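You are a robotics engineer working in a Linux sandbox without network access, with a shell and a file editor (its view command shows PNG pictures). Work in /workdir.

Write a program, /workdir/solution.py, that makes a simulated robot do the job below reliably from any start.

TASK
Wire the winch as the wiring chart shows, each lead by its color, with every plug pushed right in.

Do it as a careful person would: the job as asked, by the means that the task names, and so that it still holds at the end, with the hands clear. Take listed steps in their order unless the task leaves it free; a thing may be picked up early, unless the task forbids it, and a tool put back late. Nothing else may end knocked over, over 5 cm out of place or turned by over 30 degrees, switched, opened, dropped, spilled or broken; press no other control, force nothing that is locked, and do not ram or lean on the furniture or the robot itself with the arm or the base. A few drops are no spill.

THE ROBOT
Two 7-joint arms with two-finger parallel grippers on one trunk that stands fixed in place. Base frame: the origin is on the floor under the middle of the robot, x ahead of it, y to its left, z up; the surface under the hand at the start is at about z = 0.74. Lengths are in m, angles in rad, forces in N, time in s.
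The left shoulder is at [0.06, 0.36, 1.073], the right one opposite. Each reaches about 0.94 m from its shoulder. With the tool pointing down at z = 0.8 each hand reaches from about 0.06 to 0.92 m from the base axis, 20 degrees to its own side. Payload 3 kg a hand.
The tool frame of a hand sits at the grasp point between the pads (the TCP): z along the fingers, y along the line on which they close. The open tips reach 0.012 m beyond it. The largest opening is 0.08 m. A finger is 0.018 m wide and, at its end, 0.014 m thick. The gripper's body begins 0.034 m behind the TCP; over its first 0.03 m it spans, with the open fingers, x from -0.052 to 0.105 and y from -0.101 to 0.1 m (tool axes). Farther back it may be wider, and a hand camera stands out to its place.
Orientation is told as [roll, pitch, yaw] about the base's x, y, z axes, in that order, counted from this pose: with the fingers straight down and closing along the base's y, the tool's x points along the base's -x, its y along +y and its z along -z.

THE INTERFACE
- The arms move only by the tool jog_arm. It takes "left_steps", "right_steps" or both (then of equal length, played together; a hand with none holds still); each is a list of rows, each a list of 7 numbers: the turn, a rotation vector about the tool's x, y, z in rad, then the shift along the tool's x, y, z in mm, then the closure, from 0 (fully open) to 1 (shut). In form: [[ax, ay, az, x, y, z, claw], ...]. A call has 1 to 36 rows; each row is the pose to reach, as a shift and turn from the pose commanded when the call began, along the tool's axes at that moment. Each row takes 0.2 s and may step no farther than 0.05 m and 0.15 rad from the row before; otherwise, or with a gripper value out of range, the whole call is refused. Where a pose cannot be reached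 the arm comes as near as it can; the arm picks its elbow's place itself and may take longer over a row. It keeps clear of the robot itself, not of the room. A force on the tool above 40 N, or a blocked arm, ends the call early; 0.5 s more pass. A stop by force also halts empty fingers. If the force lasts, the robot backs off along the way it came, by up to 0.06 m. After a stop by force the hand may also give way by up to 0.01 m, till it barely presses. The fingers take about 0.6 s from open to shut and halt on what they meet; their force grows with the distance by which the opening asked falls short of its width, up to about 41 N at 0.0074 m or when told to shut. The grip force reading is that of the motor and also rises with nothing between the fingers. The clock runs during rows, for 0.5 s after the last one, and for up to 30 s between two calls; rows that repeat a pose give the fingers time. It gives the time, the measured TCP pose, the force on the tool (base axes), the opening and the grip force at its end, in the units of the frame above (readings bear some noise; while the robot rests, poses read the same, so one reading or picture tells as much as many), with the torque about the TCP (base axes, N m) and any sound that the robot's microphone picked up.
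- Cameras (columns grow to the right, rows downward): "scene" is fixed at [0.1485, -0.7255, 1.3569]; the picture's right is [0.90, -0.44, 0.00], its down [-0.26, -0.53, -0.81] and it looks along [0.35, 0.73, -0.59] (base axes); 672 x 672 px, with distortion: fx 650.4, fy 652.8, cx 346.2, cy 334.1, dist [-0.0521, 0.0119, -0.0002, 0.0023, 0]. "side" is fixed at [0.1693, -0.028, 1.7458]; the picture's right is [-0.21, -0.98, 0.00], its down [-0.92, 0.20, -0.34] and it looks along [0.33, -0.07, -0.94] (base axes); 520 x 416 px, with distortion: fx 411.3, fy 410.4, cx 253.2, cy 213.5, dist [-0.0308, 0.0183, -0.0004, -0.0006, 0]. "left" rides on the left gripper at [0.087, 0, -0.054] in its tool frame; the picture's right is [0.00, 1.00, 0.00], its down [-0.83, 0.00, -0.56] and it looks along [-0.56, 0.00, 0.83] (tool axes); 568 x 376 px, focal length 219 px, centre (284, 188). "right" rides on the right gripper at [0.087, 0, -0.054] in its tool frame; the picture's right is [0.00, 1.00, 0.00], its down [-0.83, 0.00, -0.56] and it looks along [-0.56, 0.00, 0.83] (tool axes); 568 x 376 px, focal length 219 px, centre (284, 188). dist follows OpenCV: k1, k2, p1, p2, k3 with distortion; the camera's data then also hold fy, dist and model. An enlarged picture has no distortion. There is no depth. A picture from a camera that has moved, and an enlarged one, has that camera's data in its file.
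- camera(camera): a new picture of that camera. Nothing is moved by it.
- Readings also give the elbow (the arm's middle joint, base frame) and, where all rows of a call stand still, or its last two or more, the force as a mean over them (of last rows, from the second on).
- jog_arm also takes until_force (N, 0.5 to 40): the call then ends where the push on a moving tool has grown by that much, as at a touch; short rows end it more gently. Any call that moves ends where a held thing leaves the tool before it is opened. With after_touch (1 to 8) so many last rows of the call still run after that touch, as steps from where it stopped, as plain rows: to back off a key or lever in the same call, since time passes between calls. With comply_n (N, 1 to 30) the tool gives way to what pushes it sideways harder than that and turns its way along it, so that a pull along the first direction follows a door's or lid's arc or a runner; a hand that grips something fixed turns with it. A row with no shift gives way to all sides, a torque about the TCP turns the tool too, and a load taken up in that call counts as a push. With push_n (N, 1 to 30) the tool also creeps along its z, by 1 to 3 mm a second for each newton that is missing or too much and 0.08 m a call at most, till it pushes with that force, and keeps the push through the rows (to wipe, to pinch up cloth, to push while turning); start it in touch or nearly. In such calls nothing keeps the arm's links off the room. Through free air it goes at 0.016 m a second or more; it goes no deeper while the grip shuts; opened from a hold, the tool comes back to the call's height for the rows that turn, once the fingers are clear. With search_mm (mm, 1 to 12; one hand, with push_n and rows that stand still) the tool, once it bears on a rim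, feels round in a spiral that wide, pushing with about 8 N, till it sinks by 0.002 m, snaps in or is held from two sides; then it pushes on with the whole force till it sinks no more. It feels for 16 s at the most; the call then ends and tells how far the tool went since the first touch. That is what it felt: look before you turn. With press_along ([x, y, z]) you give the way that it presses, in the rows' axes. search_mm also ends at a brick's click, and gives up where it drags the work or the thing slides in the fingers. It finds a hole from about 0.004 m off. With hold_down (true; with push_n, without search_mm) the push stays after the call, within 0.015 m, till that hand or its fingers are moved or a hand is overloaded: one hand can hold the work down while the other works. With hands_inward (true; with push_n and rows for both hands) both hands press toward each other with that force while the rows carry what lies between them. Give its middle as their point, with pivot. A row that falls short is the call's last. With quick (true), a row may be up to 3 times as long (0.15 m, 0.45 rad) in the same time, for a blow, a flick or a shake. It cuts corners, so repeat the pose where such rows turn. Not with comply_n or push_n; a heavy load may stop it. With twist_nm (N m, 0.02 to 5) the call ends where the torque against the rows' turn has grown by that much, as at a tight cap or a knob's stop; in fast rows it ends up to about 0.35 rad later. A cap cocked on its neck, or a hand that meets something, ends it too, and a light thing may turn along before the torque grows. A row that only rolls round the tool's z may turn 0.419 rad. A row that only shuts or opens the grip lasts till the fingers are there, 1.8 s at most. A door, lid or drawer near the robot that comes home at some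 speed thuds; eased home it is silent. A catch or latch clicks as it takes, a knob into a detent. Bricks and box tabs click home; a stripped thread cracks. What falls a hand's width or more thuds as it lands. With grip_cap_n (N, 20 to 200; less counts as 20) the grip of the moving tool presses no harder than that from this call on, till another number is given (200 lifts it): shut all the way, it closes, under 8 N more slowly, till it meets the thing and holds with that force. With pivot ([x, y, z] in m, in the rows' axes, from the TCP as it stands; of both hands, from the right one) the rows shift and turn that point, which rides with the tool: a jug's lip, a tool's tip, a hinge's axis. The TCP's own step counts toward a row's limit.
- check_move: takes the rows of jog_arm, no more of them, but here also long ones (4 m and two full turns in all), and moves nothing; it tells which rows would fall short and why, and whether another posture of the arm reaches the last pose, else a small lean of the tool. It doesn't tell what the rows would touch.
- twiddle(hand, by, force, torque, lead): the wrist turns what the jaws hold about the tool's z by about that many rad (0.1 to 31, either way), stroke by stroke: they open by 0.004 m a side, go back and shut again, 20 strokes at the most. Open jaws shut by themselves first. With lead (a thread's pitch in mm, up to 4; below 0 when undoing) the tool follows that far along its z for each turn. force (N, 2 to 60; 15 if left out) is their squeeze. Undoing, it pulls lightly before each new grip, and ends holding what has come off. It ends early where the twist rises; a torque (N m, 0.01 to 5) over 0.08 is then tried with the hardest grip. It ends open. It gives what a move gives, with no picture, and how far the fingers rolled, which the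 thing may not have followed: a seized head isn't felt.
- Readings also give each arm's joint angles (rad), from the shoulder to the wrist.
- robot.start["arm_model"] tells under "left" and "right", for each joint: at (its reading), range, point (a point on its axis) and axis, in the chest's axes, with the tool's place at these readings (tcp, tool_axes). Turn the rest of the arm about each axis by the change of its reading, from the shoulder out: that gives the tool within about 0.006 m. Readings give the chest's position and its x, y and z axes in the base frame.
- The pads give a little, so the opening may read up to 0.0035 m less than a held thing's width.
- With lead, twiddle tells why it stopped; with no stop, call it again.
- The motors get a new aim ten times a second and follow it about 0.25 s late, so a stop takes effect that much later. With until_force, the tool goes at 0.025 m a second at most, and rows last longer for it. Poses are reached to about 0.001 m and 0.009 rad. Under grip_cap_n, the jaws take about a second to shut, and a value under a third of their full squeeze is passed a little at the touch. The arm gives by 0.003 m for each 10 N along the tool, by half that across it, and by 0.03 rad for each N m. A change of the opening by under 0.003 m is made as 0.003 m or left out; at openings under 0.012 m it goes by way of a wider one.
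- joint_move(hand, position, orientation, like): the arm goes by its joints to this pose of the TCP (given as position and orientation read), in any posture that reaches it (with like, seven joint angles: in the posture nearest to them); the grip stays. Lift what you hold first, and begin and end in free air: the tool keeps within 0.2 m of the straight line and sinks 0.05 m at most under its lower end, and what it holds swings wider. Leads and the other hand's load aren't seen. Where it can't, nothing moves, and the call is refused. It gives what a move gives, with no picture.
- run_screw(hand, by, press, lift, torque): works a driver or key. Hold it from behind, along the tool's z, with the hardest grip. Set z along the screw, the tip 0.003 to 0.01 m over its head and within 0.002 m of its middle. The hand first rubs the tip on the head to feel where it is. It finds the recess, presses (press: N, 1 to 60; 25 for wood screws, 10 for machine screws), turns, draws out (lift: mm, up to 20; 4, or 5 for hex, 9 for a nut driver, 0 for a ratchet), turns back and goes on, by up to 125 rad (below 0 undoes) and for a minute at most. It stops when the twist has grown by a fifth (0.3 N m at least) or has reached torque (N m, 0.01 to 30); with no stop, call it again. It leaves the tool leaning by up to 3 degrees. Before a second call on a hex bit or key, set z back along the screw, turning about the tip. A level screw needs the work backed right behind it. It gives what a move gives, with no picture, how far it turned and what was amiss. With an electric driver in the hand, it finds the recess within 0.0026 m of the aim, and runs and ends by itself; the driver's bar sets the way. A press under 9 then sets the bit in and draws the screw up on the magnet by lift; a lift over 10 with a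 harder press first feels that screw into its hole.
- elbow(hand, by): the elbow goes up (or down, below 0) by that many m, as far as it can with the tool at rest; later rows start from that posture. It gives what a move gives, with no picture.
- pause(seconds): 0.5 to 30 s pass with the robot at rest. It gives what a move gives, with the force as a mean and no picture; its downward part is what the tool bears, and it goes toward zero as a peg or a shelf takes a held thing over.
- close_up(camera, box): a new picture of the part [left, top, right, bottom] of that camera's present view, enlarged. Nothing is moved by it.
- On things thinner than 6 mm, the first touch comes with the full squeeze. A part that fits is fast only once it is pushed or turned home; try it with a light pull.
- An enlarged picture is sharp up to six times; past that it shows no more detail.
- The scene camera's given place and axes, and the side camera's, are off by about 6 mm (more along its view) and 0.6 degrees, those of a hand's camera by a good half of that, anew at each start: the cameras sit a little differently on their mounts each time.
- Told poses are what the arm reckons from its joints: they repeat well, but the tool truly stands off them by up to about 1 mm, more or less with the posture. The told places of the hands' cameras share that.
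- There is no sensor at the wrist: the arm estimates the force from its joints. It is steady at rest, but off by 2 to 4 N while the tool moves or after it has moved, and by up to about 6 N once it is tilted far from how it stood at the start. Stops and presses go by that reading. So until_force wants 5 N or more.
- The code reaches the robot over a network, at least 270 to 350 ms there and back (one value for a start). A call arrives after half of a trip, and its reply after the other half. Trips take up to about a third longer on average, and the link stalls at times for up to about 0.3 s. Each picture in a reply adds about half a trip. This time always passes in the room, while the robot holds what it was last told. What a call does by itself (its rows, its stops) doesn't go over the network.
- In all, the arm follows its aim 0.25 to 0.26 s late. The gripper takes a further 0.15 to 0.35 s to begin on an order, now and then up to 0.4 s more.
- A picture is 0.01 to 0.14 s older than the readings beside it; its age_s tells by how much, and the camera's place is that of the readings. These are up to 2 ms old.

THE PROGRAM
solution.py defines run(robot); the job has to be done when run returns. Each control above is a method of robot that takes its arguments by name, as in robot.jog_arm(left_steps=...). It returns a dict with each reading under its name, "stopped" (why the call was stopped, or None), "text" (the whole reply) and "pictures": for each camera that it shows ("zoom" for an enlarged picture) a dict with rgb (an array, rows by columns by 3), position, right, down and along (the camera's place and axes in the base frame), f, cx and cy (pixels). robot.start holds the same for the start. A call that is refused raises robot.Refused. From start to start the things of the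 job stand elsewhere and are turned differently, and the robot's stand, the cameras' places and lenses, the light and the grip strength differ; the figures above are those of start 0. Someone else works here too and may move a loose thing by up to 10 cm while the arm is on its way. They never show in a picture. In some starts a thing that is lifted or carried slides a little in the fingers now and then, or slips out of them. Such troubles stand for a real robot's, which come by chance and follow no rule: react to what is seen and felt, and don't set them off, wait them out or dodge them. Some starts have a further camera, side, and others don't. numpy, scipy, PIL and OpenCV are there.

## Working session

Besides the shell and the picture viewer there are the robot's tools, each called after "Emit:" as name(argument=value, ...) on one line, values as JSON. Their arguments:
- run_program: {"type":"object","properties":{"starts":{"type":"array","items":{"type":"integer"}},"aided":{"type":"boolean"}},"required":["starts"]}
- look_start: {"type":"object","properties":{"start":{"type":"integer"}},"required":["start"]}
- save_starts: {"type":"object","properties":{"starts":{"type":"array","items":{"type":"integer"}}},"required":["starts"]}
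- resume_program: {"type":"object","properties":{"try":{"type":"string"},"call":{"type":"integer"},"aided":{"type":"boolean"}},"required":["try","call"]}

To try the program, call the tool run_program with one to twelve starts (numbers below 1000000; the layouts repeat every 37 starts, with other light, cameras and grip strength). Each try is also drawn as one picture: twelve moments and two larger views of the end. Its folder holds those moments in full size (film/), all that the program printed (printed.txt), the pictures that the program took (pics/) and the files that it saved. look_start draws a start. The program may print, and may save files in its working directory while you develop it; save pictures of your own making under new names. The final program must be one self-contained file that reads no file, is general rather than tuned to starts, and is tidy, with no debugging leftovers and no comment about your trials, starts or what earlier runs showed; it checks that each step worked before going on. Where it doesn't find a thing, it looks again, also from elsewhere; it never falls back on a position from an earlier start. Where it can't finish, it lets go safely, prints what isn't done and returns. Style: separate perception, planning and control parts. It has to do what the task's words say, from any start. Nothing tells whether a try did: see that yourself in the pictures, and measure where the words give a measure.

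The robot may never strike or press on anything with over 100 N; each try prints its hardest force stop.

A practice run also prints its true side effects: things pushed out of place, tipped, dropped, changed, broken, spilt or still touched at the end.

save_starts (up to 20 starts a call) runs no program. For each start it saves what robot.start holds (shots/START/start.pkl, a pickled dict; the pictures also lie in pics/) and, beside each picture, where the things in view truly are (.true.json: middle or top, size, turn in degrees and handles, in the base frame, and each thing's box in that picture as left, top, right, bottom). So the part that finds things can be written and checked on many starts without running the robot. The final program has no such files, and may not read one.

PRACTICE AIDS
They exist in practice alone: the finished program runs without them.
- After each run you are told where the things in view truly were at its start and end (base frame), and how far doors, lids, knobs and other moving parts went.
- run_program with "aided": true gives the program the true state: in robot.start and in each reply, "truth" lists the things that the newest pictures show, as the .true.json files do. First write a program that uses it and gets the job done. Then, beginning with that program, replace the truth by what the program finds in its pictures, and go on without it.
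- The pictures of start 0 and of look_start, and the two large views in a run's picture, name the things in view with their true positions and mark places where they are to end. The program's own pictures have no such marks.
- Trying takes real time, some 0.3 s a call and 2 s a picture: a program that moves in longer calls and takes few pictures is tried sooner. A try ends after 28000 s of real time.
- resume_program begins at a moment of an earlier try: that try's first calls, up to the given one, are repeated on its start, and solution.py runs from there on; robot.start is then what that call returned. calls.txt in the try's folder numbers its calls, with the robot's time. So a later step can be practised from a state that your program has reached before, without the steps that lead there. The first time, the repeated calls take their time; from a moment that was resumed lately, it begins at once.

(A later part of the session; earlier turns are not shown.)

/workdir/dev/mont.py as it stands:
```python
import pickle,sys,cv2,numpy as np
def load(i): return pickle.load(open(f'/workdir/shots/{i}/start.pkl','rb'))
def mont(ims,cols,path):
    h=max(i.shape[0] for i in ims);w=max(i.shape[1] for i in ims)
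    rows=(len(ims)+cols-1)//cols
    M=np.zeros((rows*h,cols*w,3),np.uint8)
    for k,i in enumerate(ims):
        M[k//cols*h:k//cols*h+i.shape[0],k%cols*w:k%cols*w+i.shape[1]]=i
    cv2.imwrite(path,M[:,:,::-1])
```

Emit:
run_program(starts=[0,1,3,7,20,21], aided=true)

```text
start 0: the program ran to its end; ended at 40 s after 30 calls; force stops 0; side effects: none; picture: runs/007_start0/film.png
truly, at the start (base frame, m): green winch lead middle [0.416, -0.048, 0.743]; green bullet plug middle [0.536, -0.038, 0.747], turned -101.0 degrees; green bullet plug middle [0.524, -0.101, 0.747], turned -101.0 degrees; red winch lead middle [0.411, -0.377, 0.744]; red bullet plug middle [0.509, -0.308, 0.747], turned -70.0 degrees; red bullet plug middle [0.53, -0.368, 0.747], turned -70.0 degrees; black winch lead middle [0.429, -0.222, 0.744]; black bullet plug middle [0.54, -0.177, 0.747], turned -83.0 degrees; black bullet plug middle [0.547, -0.241, 0.747], turned -83.0 degrees; yellow winch lead middle [0.417, 0.24, 0.744]; yellow bullet plug middle [0.529, 0.282, 0.747], turned -85.0 degrees; yellow bullet plug middle [0.534, 0.218, 0.747], turned -85.0 degrees; blue winch lead middle [0.435, 0.089, 0.744]; blue bullet plug middle [0.527, 0.165, 0.747], turned -66.0 degrees; blue bullet plug middle [0.553, 0.106, 0.747], turned -66.0 degrees
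truly, at the end (base frame, m): green winch lead middle [0.416, -0.048, 0.743]; green bullet plug middle [0.536, -0.038, 0.747], turned -101.0 degrees; green bullet plug middle [0.524, -0.101, 0.747], turned -101.0 degrees; red winch lead middle [0.411, -0.377, 0.744]; red bullet plug middle [0.509, -0.308, 0.747], turned -70.0 degrees; red bullet plug middle [0.53, -0.368, 0.747], turned -70.0 degrees; black winch lead middle [0.429, -0.222, 0.744]; black bullet plug middle [0.54, -0.177, 0.747], turned -83.0 degrees; black bullet plug middle [0.547, -0.241, 0.747], turned -83.0 degrees; yellow winch lead middle [0.417, 0.24, 0.744]; yellow bullet plug middle [0.529, 0.282, 0.747], turned -85.0 degrees; yellow bullet plug middle [0.534, 0.218, 0.747], turned -85.0 degrees; blue winch lead middle [0.435, 0.089, 0.744]; blue bullet plug middle [0.527, 0.165, 0.747], turned -66.0 degrees; blue bullet plug middle [0.553, 0.106, 0.747], turned -66.0 degrees
go l n=6 t=1.9 p=[0.4797, 0.3195, 1.019] err=[-0.3 -0.5 -1. ] F=[-1.3, -2.7, 1.8] w=0.0799 q=[0.188, -0.442, -0.099, 2.763, -0.138, 0.52, 0.199] real=2.6 
go r n=4 t=3.5 p=[0.4797, -0.2, 1.0208] err=[-0.3  0.   0.8] F=[-0.8, 0.6, 1.2] w=0.0799 q=[0.113, -0.356, 0.283, 2.67, -0.037, 0.536, 0.426] real=1.7 
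look left_n0 f=219 real=1.1
look left_n1 f=645 real=2.1
look left_n2 f=641 real=2.0
look right_n0 f=219 real=1.7
look right_n1 f=645 real=1.8
look right_n2 f=645 real=0.9
go l n=5 t=8.5 p=[0.5002, 0.4405, 0.9203] err=[0.2 0.5 0.3] F=[-2.2, 0.9, 0.3] w=0.0799 q=[0.565, -0.122, -0.763, 2.702, 0.347, 0.316, -1.021] real=2.7 
go r n=5 t=10.3 p=[0.5001, -0.3199, 0.9207] err=[0.1 0.1 0.7] F=[-0.2, 0.4, 1.0] w=0.0799 q=[0.356, -0.11, -0.246, 2.744, 0.394, 0.243, -0.763] real=2.6 
look left_n3 f=566 real=1.6
look right_n3 f=571 real=2.1
jm l t=16.6 p=[0.4502, 0.1493, 0.8905] err=[ 0.2 -0.7  0.5] dq=0.04 q=[-0.997, 0.66, 1.501, 2.826, -2.452, 1.257, -0.738] w=0.0799 real=6.1 
look left_f0 f=219 real=2.2
look left_f1 f=459 real=1.2
jm l t=19.1 p=[0.4807, 0.11, 1.0002] err=[0.7 0.  0.2] dq=0.05 q=[-1.065, 0.665, 1.759, 2.786, -2.454, 1.456, -0.806] w=0.0799 real=1.9 
look left_f2 f=219 real=1.8
look left_f3 f=358 real=1.7
jm l t=22.4 p=[0.5001, 0.2603, 0.9799] err=[ 0.1  0.3 -0.1] dq=0.01 q=[-1.696, 0.906, 1.845, 2.712, -1.712, 0.834, -1.763] w=0.0799 real=3.2 
look left_f4 f=219 real=2.5
jm l t=25.4 p=[0.4501, 0.6003, 1.0498] err=[ 0.1  0.3 -0.2] dq=0.01 q=[-2.498, 1.122, 1.941, 2.621, -1.295, 0.915, -2.583] w=0.0799 real=3.3 
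jm r t=30.2 p=[0.45, -0.0898, 0.8901] err=[0.  0.2 0.1] dq=0.08 q=[-0.749, 0.822, 1.422, 2.726, -2.388, 1.438, -0.815] w=0.0799 real=5.9 
look right_f0 f=219 real=2.3
look right_f1 f=464 real=1.0
jm r t=32.6 p=[0.4802, -0.0497, 1.0002] err=[0.2 0.3 0.2] dq=0.08 q=[-0.75, 0.817, 1.607, 2.669, -2.438, 1.639, -0.902] w=0.0799 real=1.9 
look right_f2 f=219 real=2.1
look right_f3 f=360 real=2.5
jm r t=35.9 p=[0.4999, -0.1403, 0.9805] err=[-0.1 -0.3  0.5] dq=0.01 q=[-1.232, 0.904, 1.777, 2.573, -1.698, 1.045, -1.531] w=0.0799 real=2.8 
look right_f4 f=219 real=1.6
jm r t=39.5 p=[0.45, -0.6009, 1.0503] err=[ 0.  -0.9  0.3] dq=0.01 q=[-2.499, 1.122, 1.943, 2.621, -1.297, 0.913, -2.581] w=0.0799 real=4.8

start 1: the program ran to its end; ended at 43 s after 30 calls; force stops 0; side effects: none; picture: runs/007_start1/film.png
truly, at the start (base frame, m): green winch lead middle [0.567, 0.093, 0.743]; green bullet plug middle [0.678, 0.138, 0.747], turned -83.0 degrees; green bullet plug middle [0.685, 0.074, 0.747], turned -83.0 degrees; red winch lead middle [0.604, -0.134, 0.746]; red bullet plug middle [0.717, -0.11, 0.748], turned -93.0 degrees; red bullet plug middle [0.72, -0.146, 0.747], turned -81.0 degrees; black winch lead middle [0.597, -0.063, 0.746]; black bullet plug middle [0.701, 0.003, 0.747], turned -71.0 degrees; black bullet plug middle [0.711, -0.057, 0.748], turned -69.0 degrees; yellow winch lead middle [0.617, 0.472, 0.744]; yellow bullet plug middle [0.72, 0.534, 0.747], turned -74.0 degrees; yellow bullet plug middle [0.737, 0.472, 0.747], turned -74.0 degrees; blue winch lead middle [0.516, 0.295, 0.744]; blue bullet plug middle [0.636, 0.294, 0.747], turned -106.0 degrees; blue bullet plug middle [0.618, 0.233, 0.747], turned -106.0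 degrees
truly, at the end (base frame, m): green winch lead middle [0.567, 0.093, 0.743]; green bullet plug middle [0.678, 0.138, 0.747], turned -83.0 degrees; green bullet plug middle [0.685, 0.074, 0.747], turned -83.0 degrees; red winch lead middle [0.604, -0.134, 0.746]; red bullet plug middle [0.717, -0.11, 0.748], turned -93.0 degrees; red bullet plug middle [0.72, -0.146, 0.747], turned -81.0 degrees; black winch lead middle [0.597, -0.063, 0.746]; black bullet plug middle [0.701, 0.003, 0.747], turned -71.0 degrees; black bullet plug middle [0.711, -0.057, 0.748], turned -69.0 degrees; yellow winch lead middle [0.617, 0.472, 0.744]; yellow bullet plug middle [0.72, 0.534, 0.747], turned -74.0 degrees; yellow bullet plug middle [0.737, 0.472, 0.747], turned -74.0 degrees; blue winch lead middle [0.516, 0.295, 0.744]; blue bullet plug middle [0.636, 0.294, 0.747], turned -106.0 degrees; blue bullet plug middle [0.618, 0.233, 0.747], turned -106.0 degrees
go l n=3 t=1.3 p=[0.4795, 0.3196, 1.0205] err=[-0.5 -0.4  0.5] F=[2.1, -3.1, -0.3] w=0.0801 q=[0.038, -0.442, 0.068, 2.761, -0.003, 0.525, 0.106] real=1.5 
go r n=6 t=4.2 p=[0.4802, -0.1998, 1.0203] err=[0.2 0.2 0.3] F=[0.1, 0.1, -2.1] w=0.0801 q=[0.274, -0.34, 0.11, 2.663, -0.145, 0.548, 0.499] real=3.6 
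look left_n0 f=219 real=1.4
look left_n1 f=645 real=1.6
look left_n2 f=648 real=3.3
look right_n0 f=219 real=1.7
look right_n1 f=645 real=1.2
look right_n2 f=645 real=1.4
go l n=5 t=9.5 p=[0.4997, 0.4402, 0.9207] err=[-0.3  0.2  0.7] F=[1.2, -2.8, -1.1] w=0.0801 q=[0.33, -0.101, -0.511, 2.698, 0.457, 0.323, -1.107] real=2.1 
go r n=5 t=11.4 p=[0.4996, -0.3198, 0.9201] err=[-0.4  0.2  0.1] F=[0.8, 2.4, -3.1] w=0.0801 q=[0.541, -0.119, -0.443, 2.752, 0.311, 0.229, -0.705] real=2.7 
look left_n3 f=568 real=2.9
look right_n3 f=571 real=1.2
jm l t=18.4 p=[0.45, 0.1503, 0.89] err=[0.  0.3 0. ] dq=0.04 q=[-0.998, 0.658, 1.501, 2.826, -2.452, 1.255, -0.744] w=0.0801 real=7.6 
look left_f0 f=219 real=1.9
look left_f1 f=461 real=1.4
jm l t=21.1 p=[0.4801, 0.1095, 1.0002] err=[ 0.1 -0.5  0.2] dq=0.04 q=[-1.061, 0.667, 1.758, 2.786, -2.454, 1.459, -0.805] w=0.0801 real=2.1 
look left_f2 f=219 real=1.4
look left_f3 f=361 real=1.3
jm l t=24.6 p=[0.4999, 0.2604, 0.9794] err=[-0.1  0.4 -0.6] dq=0.01 q=[-1.698, 0.908, 1.845, 2.714, -1.714, 0.836, -1.765] w=0.0801 real=2.7 
look left_f4 f=219 real=1.9
jm l t=27.8 p=[0.4498, 0.5999, 1.0498] err=[-0.2 -0.1 -0.2] dq=0.02 q=[-2.499, 1.124, 1.941, 2.625, -1.299, 0.913, -2.576] w=0.0801 real=3.3 
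jm r t=33.0 p=[0.4509, -0.0896, 0.89] err=[0.9 0.4 0. ] dq=0.08 q=[-0.75, 0.824, 1.421, 2.723, -2.388, 1.431, -0.813] w=0.0801 real=6.5 
look right_f0 f=219 real=2.3
look right_f1 f=462 real=1.8
jm r t=35.5 p=[0.48, -0.0491, 1.0003] err=[0.  0.9 0.3] dq=0.08 q=[-0.75, 0.819, 1.607, 2.669, -2.438, 1.637, -0.901] w=0.0801 real=2.3 
look right_f2 f=219 real=1.1
look right_f3 f=360 real=1.4
jm r t=38.7 p=[0.5004, -0.1397, 0.9806] err=[0.4 0.3 0.6] dq=0.01 q=[-1.229, 0.901, 1.775, 2.569, -1.696, 1.042, -1.532] w=0.0801 real=3.4 
look right_f4 f=219 real=2.2
jm r t=42.4 p=[0.4504, -0.5999, 1.05] err=[0.4 0.1 0. ] dq=0.01 q=[-2.499, 1.119, 1.943, 2.623, -1.302, 0.911, -2.573] w=0.0801 real=3.1

start 3: the program ran to its end; ended at 41 s after 30 calls; force stops 0; side effects: none; picture: runs/007_start3/film.png
truly, at the start (base frame, m): green winch lead middle [0.588, 0.142, 0.743]; green bullet plug middle [0.697, 0.194, 0.747], turned -80.0 degrees; green bullet plug middle [0.708, 0.131, 0.747], turned -80.0 degrees; red winch lead middle [0.587, -0.207, 0.744]; red bullet plug middle [0.68, -0.132, 0.747], turned -67.0 degrees; red bullet plug middle [0.705, -0.19, 0.747], turned -67.0 degrees; black winch lead middle [0.532, -0.017, 0.744]; black bullet plug middle [0.615, 0.069, 0.747], turned -60.0 degrees; black bullet plug middle [0.647, 0.013, 0.747], turned -60.0 degrees; yellow winch lead middle [0.538, 0.383, 0.745]; yellow bullet plug middle [0.636, 0.46, 0.747], turned -63.0 degrees; yellow bullet plug middle [0.642, 0.416, 0.748], turned -54.0 degrees; blue winch lead middle [0.564, 0.314, 0.746]; blue bullet plug middle [0.674, 0.341, 0.747], turned -94.0 degrees; blue bullet plug middle [0.683, 0.286, 0.747], turned -90.0 degrees
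truly, at the end (base frame, m): green winch lead middle [0.588, 0.142, 0.743]; green bullet plug middle [0.697, 0.194, 0.747], turned -80.0 degrees; green bullet plug middle [0.708, 0.131, 0.747], turned -80.0 degrees; red winch lead middle [0.587, -0.207, 0.744]; red bullet plug middle [0.68, -0.132, 0.747], turned -67.0 degrees; red bullet plug middle [0.705, -0.19, 0.747], turned -67.0 degrees; black winch lead middle [0.532, -0.017, 0.744]; black bullet plug middle [0.615, 0.069, 0.747], turned -60.0 degrees; black bullet plug middle [0.647, 0.013, 0.747], turned -60.0 degrees; yellow winch lead middle [0.538, 0.383, 0.745]; yellow bullet plug middle [0.636, 0.46, 0.747], turned -63.0 degrees; yellow bullet plug middle [0.642, 0.416, 0.748], turned -54.0 degrees; blue winch lead middle [0.564, 0.314, 0.746]; blue bullet plug middle [0.674, 0.341, 0.747], turned -94.0 degrees; blue bullet plug middle [0.683, 0.286, 0.747], turned -90.0 degrees
go l n=3 t=1.3 p=[0.4792, 0.3198, 1.0196] err=[-0.8 -0.2 -0.4] F=[3.5, 0.8, 2.2] w=0.08 q=[-0.047, -0.447, 0.164, 2.763, 0.072, 0.524, 0.051] real=1.8 
go r n=6 t=3.5 p=[0.4796, -0.1998, 1.0195] err=[-0.4  0.2 -0.5] F=[1.1, -1.3, -0.4] w=0.08 q=[0.265, -0.342, 0.122, 2.669, -0.136, 0.536, 0.49] real=2.6 
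look left_n0 f=219 real=1.8
look left_n1 f=645 real=2.4
look left_n2 f=641 real=1.4
look right_n0 f=219 real=1.8
look right_n1 f=641 real=2.1
look right_n2 f=645 real=1.8
go l n=5 t=8.5 p=[0.4999, 0.4394, 0.9205] err=[-0.1 -0.6  0.5] F=[1.9, 0.3, 3.5] w=0.08 q=[0.204, -0.093, -0.382, 2.691, 0.49, 0.342, -1.127] real=2.6 
go r n=5 t=10.3 p=[0.5, -0.3201, 0.9206] err=[ 0.  -0.1  0.6] F=[0.9, -2.1, -1.3] w=0.08 q=[0.527, -0.119, -0.429, 2.751, 0.312, 0.232, -0.703] real=2.4 
look left_n3 f=568 real=1.4
look right_n3 f=568 real=1.9
jm l t=16.9 p=[0.4502, 0.1502, 0.8897] err=[ 0.2  0.2 -0.3] dq=0.04 q=[-0.991, 0.658, 1.494, 2.826, -2.456, 1.265, -0.737] w=0.08 real=7.6 
look left_f0 f=219 real=3.2
look left_f1 f=461 real=1.7
jm l t=19.4 p=[0.4809, 0.1099, 1.0009] err=[ 0.9 -0.1  0.9] dq=0.04 q=[-1.065, 0.672, 1.761, 2.782, -2.447, 1.457, -0.817] w=0.08 real=2.2 
look left_f2 f=219 real=1.3
look left_f3 f=358 real=1.3
jm l t=22.8 p=[0.4997, 0.2599, 0.9801] err=[-0.3 -0.1  0.1] dq=0.01 q=[-1.696, 0.906, 1.847, 2.714, -1.712, 0.836, -1.765] w=0.08 real=3.4 
look left_f4 f=219 real=2.3
jm l t=26.4 p=[0.451, 0.5997, 1.0498] err=[ 1.  -0.3 -0.2] dq=0.01 q=[-2.496, 1.117, 1.943, 2.621, -1.3, 0.915, -2.574] w=0.08 real=3.1 
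jm r t=31.3 p=[0.4499, -0.0898, 0.8905] err=[-0.1  0.2  0.5] dq=0.08 q=[-0.75, 0.822, 1.422, 2.726, -2.391, 1.436, -0.812] w=0.08 real=5.8 
look right_f0 f=219 real=3.0
look right_f1 f=464 real=1.9
jm r t=33.7 p=[0.4795, -0.0497, 1.0] err=[-0.5  0.3  0. ] dq=0.08 q=[-0.752, 0.817, 1.609, 2.67, -2.435, 1.637, -0.906] w=0.08 real=1.9 
look right_f2 f=219 real=1.3
look right_f3 f=358 real=1.3
jm r t=36.8 p=[0.5001, -0.1398, 0.9795] err=[ 0.1  0.2 -0.5] dq=0.01 q=[-1.23, 0.906, 1.773, 2.573, -1.702, 1.044, -1.529] w=0.08 real=2.7 
look right_f4 f=219 real=3.5
jm r t=40.4 p=[0.4501, -0.6006, 1.0501] err=[ 0.1 -0.6  0.1] dq=0.01 q=[-2.499, 1.121, 1.944, 2.621, -1.297, 0.915, -2.578] w=0.08 real=3.4

start 7: the program ran to its end; ended at 38 s after 30 calls; force stops 0; side effects: none; picture: runs/007_start7/film.png
truly, at the start (base frame, m): green winch lead middle [0.484, 0.038, 0.743]; green bullet plug middle [0.603, 0.051, 0.747], turned -100.0 degrees; green bullet plug middle [0.593, -0.013, 0.747], turned -100.0 degrees; red winch lead middle [0.503, -0.211, 0.744]; red bullet plug middle [0.617, -0.247, 0.747], turned -124.0 degrees; red bullet plug middle [0.581, -0.301, 0.747], turned -123.0 degrees; black winch lead middle [0.461, -0.158, 0.746]; black bullet plug middle [0.555, -0.084, 0.747], turned -66.0 degrees; black bullet plug middle [0.574, -0.131, 0.748], turned -62.0 degrees; yellow winch lead middle [0.519, 0.296, 0.744]; yellow bullet plug middle [0.633, 0.329, 0.747], turned -89.0 degrees; yellow bullet plug middle [0.634, 0.265, 0.747], turned -89.0 degrees; blue winch lead middle [0.483, 0.172, 0.744]; blue bullet plug middle [0.6, 0.198, 0.747], turned -93.0 degrees; blue bullet plug middle [0.597, 0.134, 0.747], turned -93.0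 degrees
truly, at the end (base frame, m): green winch lead middle [0.484, 0.038, 0.743]; green bullet plug middle [0.603, 0.051, 0.747], turned -100.0 degrees; green bullet plug middle [0.593, -0.013, 0.747], turned -100.0 degrees; red winch lead middle [0.503, -0.211, 0.744]; red bullet plug middle [0.617, -0.247, 0.747], turned -124.0 degrees; red bullet plug middle [0.581, -0.301, 0.747], turned -123.0 degrees; black winch lead middle [0.461, -0.158, 0.746]; black bullet plug middle [0.555, -0.084, 0.747], turned -66.0 degrees; black bullet plug middle [0.574, -0.131, 0.748], turned -62.0 degrees; yellow winch lead middle [0.519, 0.296, 0.744]; yellow bullet plug middle [0.633, 0.329, 0.747], turned -89.0 degrees; yellow bullet plug middle [0.634, 0.265, 0.747], turned -89.0 degrees; blue winch lead middle [0.483, 0.172, 0.744]; blue bullet plug middle [0.6, 0.198, 0.747], turned -93.0 degrees; blue bullet plug middle [0.597, 0.134, 0.747], turned -93.0 degrees
go l n=5 t=1.7 p=[0.4797, 0.3203, 1.0189] err=[-0.3  0.3 -1.1] F=[-1.7, -0.2, 0.1] w=0.08 q=[0.052, -0.442, 0.051, 2.766, -0.007, 0.515, 0.106] real=2.0 
go r n=3 t=3.1 p=[0.4795, -0.2005, 1.0193] err=[-0.5 -0.5 -0.7] F=[1.3, 0.6, 0.9] w=0.08 q=[0.197, -0.347, 0.192, 2.67, -0.096, 0.536, 0.457] real=1.8 
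look left_n0 f=219 real=1.6
look left_n1 f=641 real=1.8
look left_n2 f=638 real=1.8
look right_n0 f=219 real=1.3
look right_n1 f=645 real=1.2
look right_n2 f=645 real=1.5
go l n=5 t=7.7 p=[0.5006, 0.4403, 0.9204] err=[0.6 0.3 0.4] F=[0.7, -1.2, -0.6] w=0.08 q=[0.342, -0.101, -0.527, 2.695, 0.442, 0.332, -1.094] real=3.0 
go r n=5 t=9.5 p=[0.4994, -0.3201, 0.92] err=[-0.6 -0.1  0. ] F=[0.3, 1.8, 1.1] w=0.08 q=[0.449, -0.115, -0.346, 2.751, 0.34, 0.236, -0.726] real=2.3 
look left_n3 f=568 real=1.7
look right_n3 f=571 real=1.3
jm l t=16.2 p=[0.4499, 0.1492, 0.8901] err=[-0.1 -0.8  0.1] dq=0.03 q=[-0.991, 0.663, 1.497, 2.826, -2.449, 1.267, -0.737] w=0.08 real=6.8 
look left_f0 f=219 real=1.8
look left_f1 f=459 real=1.1
jm l t=18.5 p=[0.4801, 0.1098, 0.9998] err=[ 0.1 -0.2 -0.2] dq=0.04 q=[-1.061, 0.668, 1.759, 2.784, -2.447, 1.461, -0.805] w=0.08 real=2.0 
look left_f2 f=219 real=2.0
look left_f3 f=358 real=1.7
jm l t=21.7 p=[0.5004, 0.2601, 0.9802] err=[0.4 0.1 0.2] dq=0.01 q=[-1.695, 0.909, 1.845, 2.712, -1.714, 0.841, -1.768] w=0.08 real=3.0 
look left_f4 f=219 real=2.3
jm l t=24.6 p=[0.4501, 0.6001, 1.0504] err=[0.1 0.1 0.4] dq=0.01 q=[-2.499, 1.122, 1.944, 2.623, -1.3, 0.916, -2.574] w=0.08 real=3.1 
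jm r t=29.5 p=[0.4503, -0.0899, 0.8903] err=[0.3 0.1 0.3] dq=0.08 q=[-0.754, 0.822, 1.424, 2.726, -2.389, 1.431, -0.819] w=0.08 real=5.9 
look right_f0 f=219 real=2.5
look right_f1 f=464 real=1.1
jm r t=31.7 p=[0.48, -0.0495, 1.0003] err=[0.  0.5 0.3] dq=0.08 q=[-0.754, 0.819, 1.607, 2.67, -2.445, 1.637, -0.906] w=0.08 real=2.0 
look right_f2 f=219 real=2.0
look right_f3 f=361 real=2.1
jm r t=34.7 p=[0.4999, -0.1403, 0.9808] err=[-0.1 -0.3  0.8] dq=0.01 q=[-1.232, 0.902, 1.777, 2.571, -1.695, 1.042, -1.531] w=0.08 real=2.9 
look right_f4 f=219 real=1.9
jm r t=38.2 p=[0.4496, -0.6001, 1.0497] err=[-0.4 -0.1 -0.3] dq=0.02 q=[-2.498, 1.121, 1.944, 2.621, -1.295, 0.92, -2.58] w=0.08 real=3.6

start 20: the program ran to its end; ended at 41 s after 30 calls; force stops 0; side effects: none; picture: runs/007_start20/film.png
truly, at the start (base frame, m): green winch lead middle [0.463, 0.048, 0.743]; green bullet plug middle [0.583, 0.054, 0.747], turned -103.0 degrees; green bullet plug middle [0.569, -0.009, 0.747], turned -103.0 degrees; red winch lead middle [0.361, -0.203, 0.744]; red bullet plug middle [0.476, -0.17, 0.747], turned -89.0 degrees; red bullet plug middle [0.476, -0.234, 0.747], turned -89.0 degrees; black winch lead middle [0.455, -0.085, 0.744]; black bullet plug middle [0.572, -0.061, 0.747], turned -94.0 degrees; black bullet plug middle [0.568, -0.125, 0.747], turned -94.0 degrees; yellow winch lead middle [0.417, 0.244, 0.744]; yellow bullet plug middle [0.512, 0.316, 0.747], turned -68.0 degrees; yellow bullet plug middle [0.536, 0.257, 0.747], turned -68.0 degrees; blue winch lead middle [0.398, 0.1, 0.745]; blue bullet plug middle [0.485, 0.18, 0.747], turned -62.0 degrees; blue bullet plug middle [0.513, 0.131, 0.748], turned -61.0 degrees
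truly, at the end (base frame, m): green winch lead middle [0.463, 0.048, 0.743]; green bullet plug middle [0.583, 0.054, 0.747], turned -103.0 degrees; green bullet plug middle [0.569, -0.009, 0.747], turned -103.0 degrees; red winch lead middle [0.361, -0.203, 0.744]; red bullet plug middle [0.476, -0.17, 0.747], turned -89.0 degrees; red bullet plug middle [0.476, -0.234, 0.747], turned -89.0 degrees; black winch lead middle [0.455, -0.085, 0.744]; black bullet plug middle [0.572, -0.061, 0.747], turned -94.0 degrees; black bullet plug middle [0.568, -0.125, 0.747], turned -94.0 degrees; yellow winch lead middle [0.417, 0.244, 0.744]; yellow bullet plug middle [0.512, 0.316, 0.747], turned -68.0 degrees; yellow bullet plug middle [0.536, 0.257, 0.747], turned -68.0 degrees; blue winch lead middle [0.398, 0.1, 0.745]; blue bullet plug middle [0.485, 0.18, 0.747], turned -62.0 degrees; blue bullet plug middle [0.513, 0.131, 0.748], turned -61.0 degrees
go l n=3 t=1.3 p=[0.4797, 0.3196, 1.0196] err=[-0.3 -0.4 -0.4] F=[1.0, -0.6, -0.9] w=0.0801 q=[0.07, -0.442, 0.033, 2.765, -0.03, 0.518, 0.126] real=2.2 
go r n=3 t=2.8 p=[0.4793, -0.2007, 1.0195] err=[-0.7 -0.7 -0.5] F=[0.3, 1.4, -0.7] w=0.0801 q=[0.237, -0.346, 0.148, 2.67, -0.117, 0.539, 0.478] real=1.9 
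look left_n0 f=219 real=1.3
look left_n1 f=641 real=1.8
look left_n2 f=641 real=1.6
look right_n0 f=219 real=1.7
look right_n1 f=645 real=1.2
look right_n2 f=645 real=1.8
go l n=5 t=8.1 p=[0.4994, 0.4395, 0.9209] err=[-0.6 -0.5  0.9] F=[-1.1, -0.8, 0.0] w=0.0801 q=[0.387, -0.108, -0.571, 2.702, 0.442, 0.318, -1.094] real=3.0 
go r n=5 t=10.0 p=[0.4997, -0.3205, 0.9208] err=[-0.3 -0.5  0.8] F=[-0.1, 0.3, 0.2] w=0.0801 q=[0.485, -0.117, -0.386, 2.751, 0.312, 0.232, -0.703] real=2.5 
look left_n3 f=571 real=1.5
look right_n3 f=571 real=1.6
jm l t=17.0 p=[0.4496, 0.1497, 0.89] err=[-0.4 -0.3  0. ] dq=0.04 q=[-0.995, 0.661, 1.501, 2.826, -2.447, 1.262, -0.74] w=0.0801 real=7.2 
look left_f0 f=219 real=2.4
look left_f1 f=459 real=1.3
jm l t=19.8 p=[0.4801, 0.1104, 1.0005] err=[0.1 0.4 0.5] dq=0.04 q=[-1.068, 0.67, 1.763, 2.786, -2.45, 1.456, -0.813] w=0.0801 real=2.3 
look left_f2 f=219 real=1.7
look left_f3 f=358 real=1.7
jm l t=23.2 p=[0.4995, 0.2602, 0.98] err=[-0.5  0.2  0. ] dq=0.01 q=[-1.698, 0.908, 1.845, 2.716, -1.723, 0.838, -1.763] w=0.0801 real=3.1 
look left_f4 f=219 real=2.5
jm l t=26.4 p=[0.4495, 0.6, 1.0505] err=[-0.5  0.   0.5] dq=0.01 q=[-2.501, 1.121, 1.946, 2.625, -1.3, 0.911, -2.569] w=0.0801 real=3.5 
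jm r t=31.3 p=[0.4503, -0.0899, 0.8904] err=[0.3 0.1 0.4] dq=0.08 q=[-0.75, 0.824, 1.422, 2.726, -2.391, 1.436, -0.817] w=0.0801 real=6.2 
look right_f0 f=219 real=2.2
look right_f1 f=464 real=1.3
jm r t=33.9 p=[0.4806, -0.0504, 1.0001] err=[ 0.6 -0.4  0.1] dq=0.08 q=[-0.757, 0.819, 1.609, 2.67, -2.44, 1.632, -0.906] w=0.0801 real=2.4 
look right_f2 f=219 real=2.1
look right_f3 f=358 real=1.8
jm r t=37.1 p=[0.5004, -0.14, 0.9796] err=[ 0.4  0.  -0.4] dq=0.01 q=[-1.23, 0.902, 1.773, 2.573, -1.707, 1.042, -1.532] w=0.0801 real=2.9 
look right_f4 f=219 real=2.3
jm r t=40.9 p=[0.4494, -0.6006, 1.0499] err=[-0.6 -0.6 -0.1] dq=0.02 q=[-2.499, 1.124, 1.943, 2.625, -1.302, 0.916, -2.576] w=0.0801 real=5.6

start 21: the program ran to its end; ended at 37 s after 30 calls; force stops 0; side effects: none; picture: runs/007_start21/film.png
truly, at the start (base frame, m): green winch lead middle [0.526, 0.138, 0.743]; green bullet plug middle [0.642, 0.107, 0.747], turned -121.0 degrees; green bullet plug middle [0.609, 0.052, 0.747], turned -121.0 degrees; red winch lead middle [0.474, -0.173, 0.746]; red bullet plug middle [0.578, -0.23, 0.748], turned -133.0 degrees; red bullet plug middle [0.543, -0.27, 0.747], turned -130.0 degrees; black winch lead middle [0.513, -0.127, 0.744]; black bullet plug middle [0.584, -0.031, 0.747], turned -53.0 degrees; black bullet plug middle [0.623, -0.081, 0.747], turned -52.0 degrees; yellow winch lead middle [0.447, 0.226, 0.743]; yellow bullet plug middle [0.559, 0.267, 0.747], turned -85.0 degrees; yellow bullet plug middle [0.564, 0.203, 0.747], turned -85.0 degrees; blue winch lead middle [0.567, 0.219, 0.751]; blue bullet plug middle [0.683, 0.242, 0.747], turned -96.0 degrees; blue bullet plug middle [0.677, 0.178, 0.747], turned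 -96.0 degrees
truly, at the end (base frame, m): green winch lead middle [0.526, 0.138, 0.743]; green bullet plug middle [0.642, 0.107, 0.747], turned -121.0 degrees; green bullet plug middle [0.609, 0.052, 0.747], turned -121.0 degrees; red winch lead middle [0.474, -0.173, 0.746]; red bullet plug middle [0.578, -0.23, 0.748], turned -133.0 degrees; red bullet plug middle [0.543, -0.27, 0.747], turned -130.0 degrees; black winch lead middle [0.513, -0.127, 0.744]; black bullet plug middle [0.584, -0.031, 0.747], turned -53.0 degrees; black bullet plug middle [0.623, -0.081, 0.747], turned -52.0 degrees; yellow winch lead middle [0.447, 0.226, 0.743]; yellow bullet plug middle [0.559, 0.267, 0.747], turned -85.0 degrees; yellow bullet plug middle [0.564, 0.203, 0.747], turned -85.0 degrees; blue winch lead middle [0.567, 0.219, 0.751]; blue bullet plug middle [0.683, 0.242, 0.747], turned -96.0 degrees; blue bullet plug middle [0.677, 0.178, 0.747], turned -96.0 degrees
go l n=4 t=1.5 p=[0.4799, 0.3207, 1.0202] err=[-0.1  0.7  0.2] F=[0.1, 0.4, 0.0] w=0.08 q=[0.056, -0.445, 0.045, 2.77, -0.014, 0.51, 0.108] real=1.8 
go r n=4 t=3.2 p=[0.4798, -0.2, 1.0199] err=[-0.2  0.  -0.1] F=[-0.3, -0.7, 1.4] w=0.08 q=[0.248, -0.344, 0.14, 2.669, -0.133, 0.536, 0.485] real=2.0 
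look left_n0 f=219 real=1.7
look left_n1 f=645 real=1.6
look left_n2 f=641 real=1.0
look right_n0 f=219 real=1.5
look right_n1 f=641 real=1.7
look right_n2 f=645 real=4.0
go l n=5 t=7.5 p=[0.5, 0.44, 0.9203] err=[0.  0.  0.3] F=[-0.5, -1.0, -0.2] w=0.08 q=[0.358, -0.103, -0.543, 2.695, 0.438, 0.332, -1.093] real=2.3 
go r n=5 t=9.3 p=[0.4997, -0.32, 0.9202] err=[-0.3  0.   0.2] F=[1.7, 2.2, 0.1] w=0.08 q=[0.513, -0.117, -0.412, 2.752, 0.332, 0.229, -0.721] real=1.9 
look left_n3 f=568 real=1.2
look right_n3 f=571 real=1.4
jm l t=15.0 p=[0.4501, 0.1503, 0.8898] err=[ 0.1  0.3 -0.2] dq=0.04 q=[-0.99, 0.654, 1.496, 2.827, -2.452, 1.267, -0.733] w=0.08 real=6.4 
look left_f0 f=219 real=2.1
look left_f1 f=462 real=1.3
jm l t=17.3 p=[0.4803, 0.1101, 0.9999] err=[ 0.3  0.1 -0.1] dq=0.04 q=[-1.061, 0.672, 1.758, 2.784, -2.445, 1.461, -0.81] w=0.08 real=2.3 
look left_f2 f=219 real=1.1
look left_f3 f=358 real=1.0
jm l t=20.4 p=[0.5005, 0.26, 0.9798] err=[ 0.5  0.  -0.2] dq=0.01 q=[-1.695, 0.906, 1.845, 2.712, -1.714, 0.84, -1.766] w=0.08 real=2.7 
look left_f4 f=219 real=2.3
jm l t=23.1 p=[0.4501, 0.6, 1.05] err=[0.1 0.  0. ] dq=0.01 q=[-2.501, 1.122, 1.943, 2.625, -1.302, 0.909, -2.573] w=0.08 real=3.0 
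jm r t=28.1 p=[0.4501, -0.09, 0.8898] err=[ 0.1  0.  -0.2] dq=0.08 q=[-0.749, 0.824, 1.421, 2.726, -2.391, 1.436, -0.808] w=0.08 real=7.3 
look right_f0 f=219 real=2.1
look right_f1 f=462 real=1.0
jm r t=30.3 p=[0.4796, -0.0499, 1.0004] err=[-0.4  0.1  0.4] dq=0.08 q=[-0.752, 0.817, 1.611, 2.669, -2.433, 1.637, -0.906] w=0.08 real=1.8 
look right_f2 f=219 real=1.2
look right_f3 f=358 real=1.3
jm r t=33.1 p=[0.4999, -0.1403, 0.98] err=[-0.1 -0.3  0. ] dq=0.01 q=[-1.232, 0.904, 1.773, 2.571, -1.695, 1.04, -1.534] w=0.08 real=2.8 
look right_f4 f=219 real=1.0
jm r t=36.6 p=[0.4497, -0.6001, 1.0504] err=[-0.3 -0.1  0.4] dq=0.02 q=[-2.499, 1.124, 1.944, 2.623, -1.297, 0.916, -2.58] w=0.08 real=4.2
```

```bash
cd /workdir/dev; python - <<'E'
from mont import *
d='/workdir/runs/007_start1/'
ims=[]
for n in ['left_n0','left_n1','left_n2','left_n3','left_f0','left_f1','left_f2','left_f3','left_f4','right_n3','right_f1','right_f4']:
    p=pickle.load(open(d+n+'.pkl','rb')); im=p['rgb']
    ims.append(np.ascontiguousarray(im[::-1,::-1]) if '_n' in n else im)
mont(ims,3,'/workdir/v/a.png')
E
```

```text
(no output)
```

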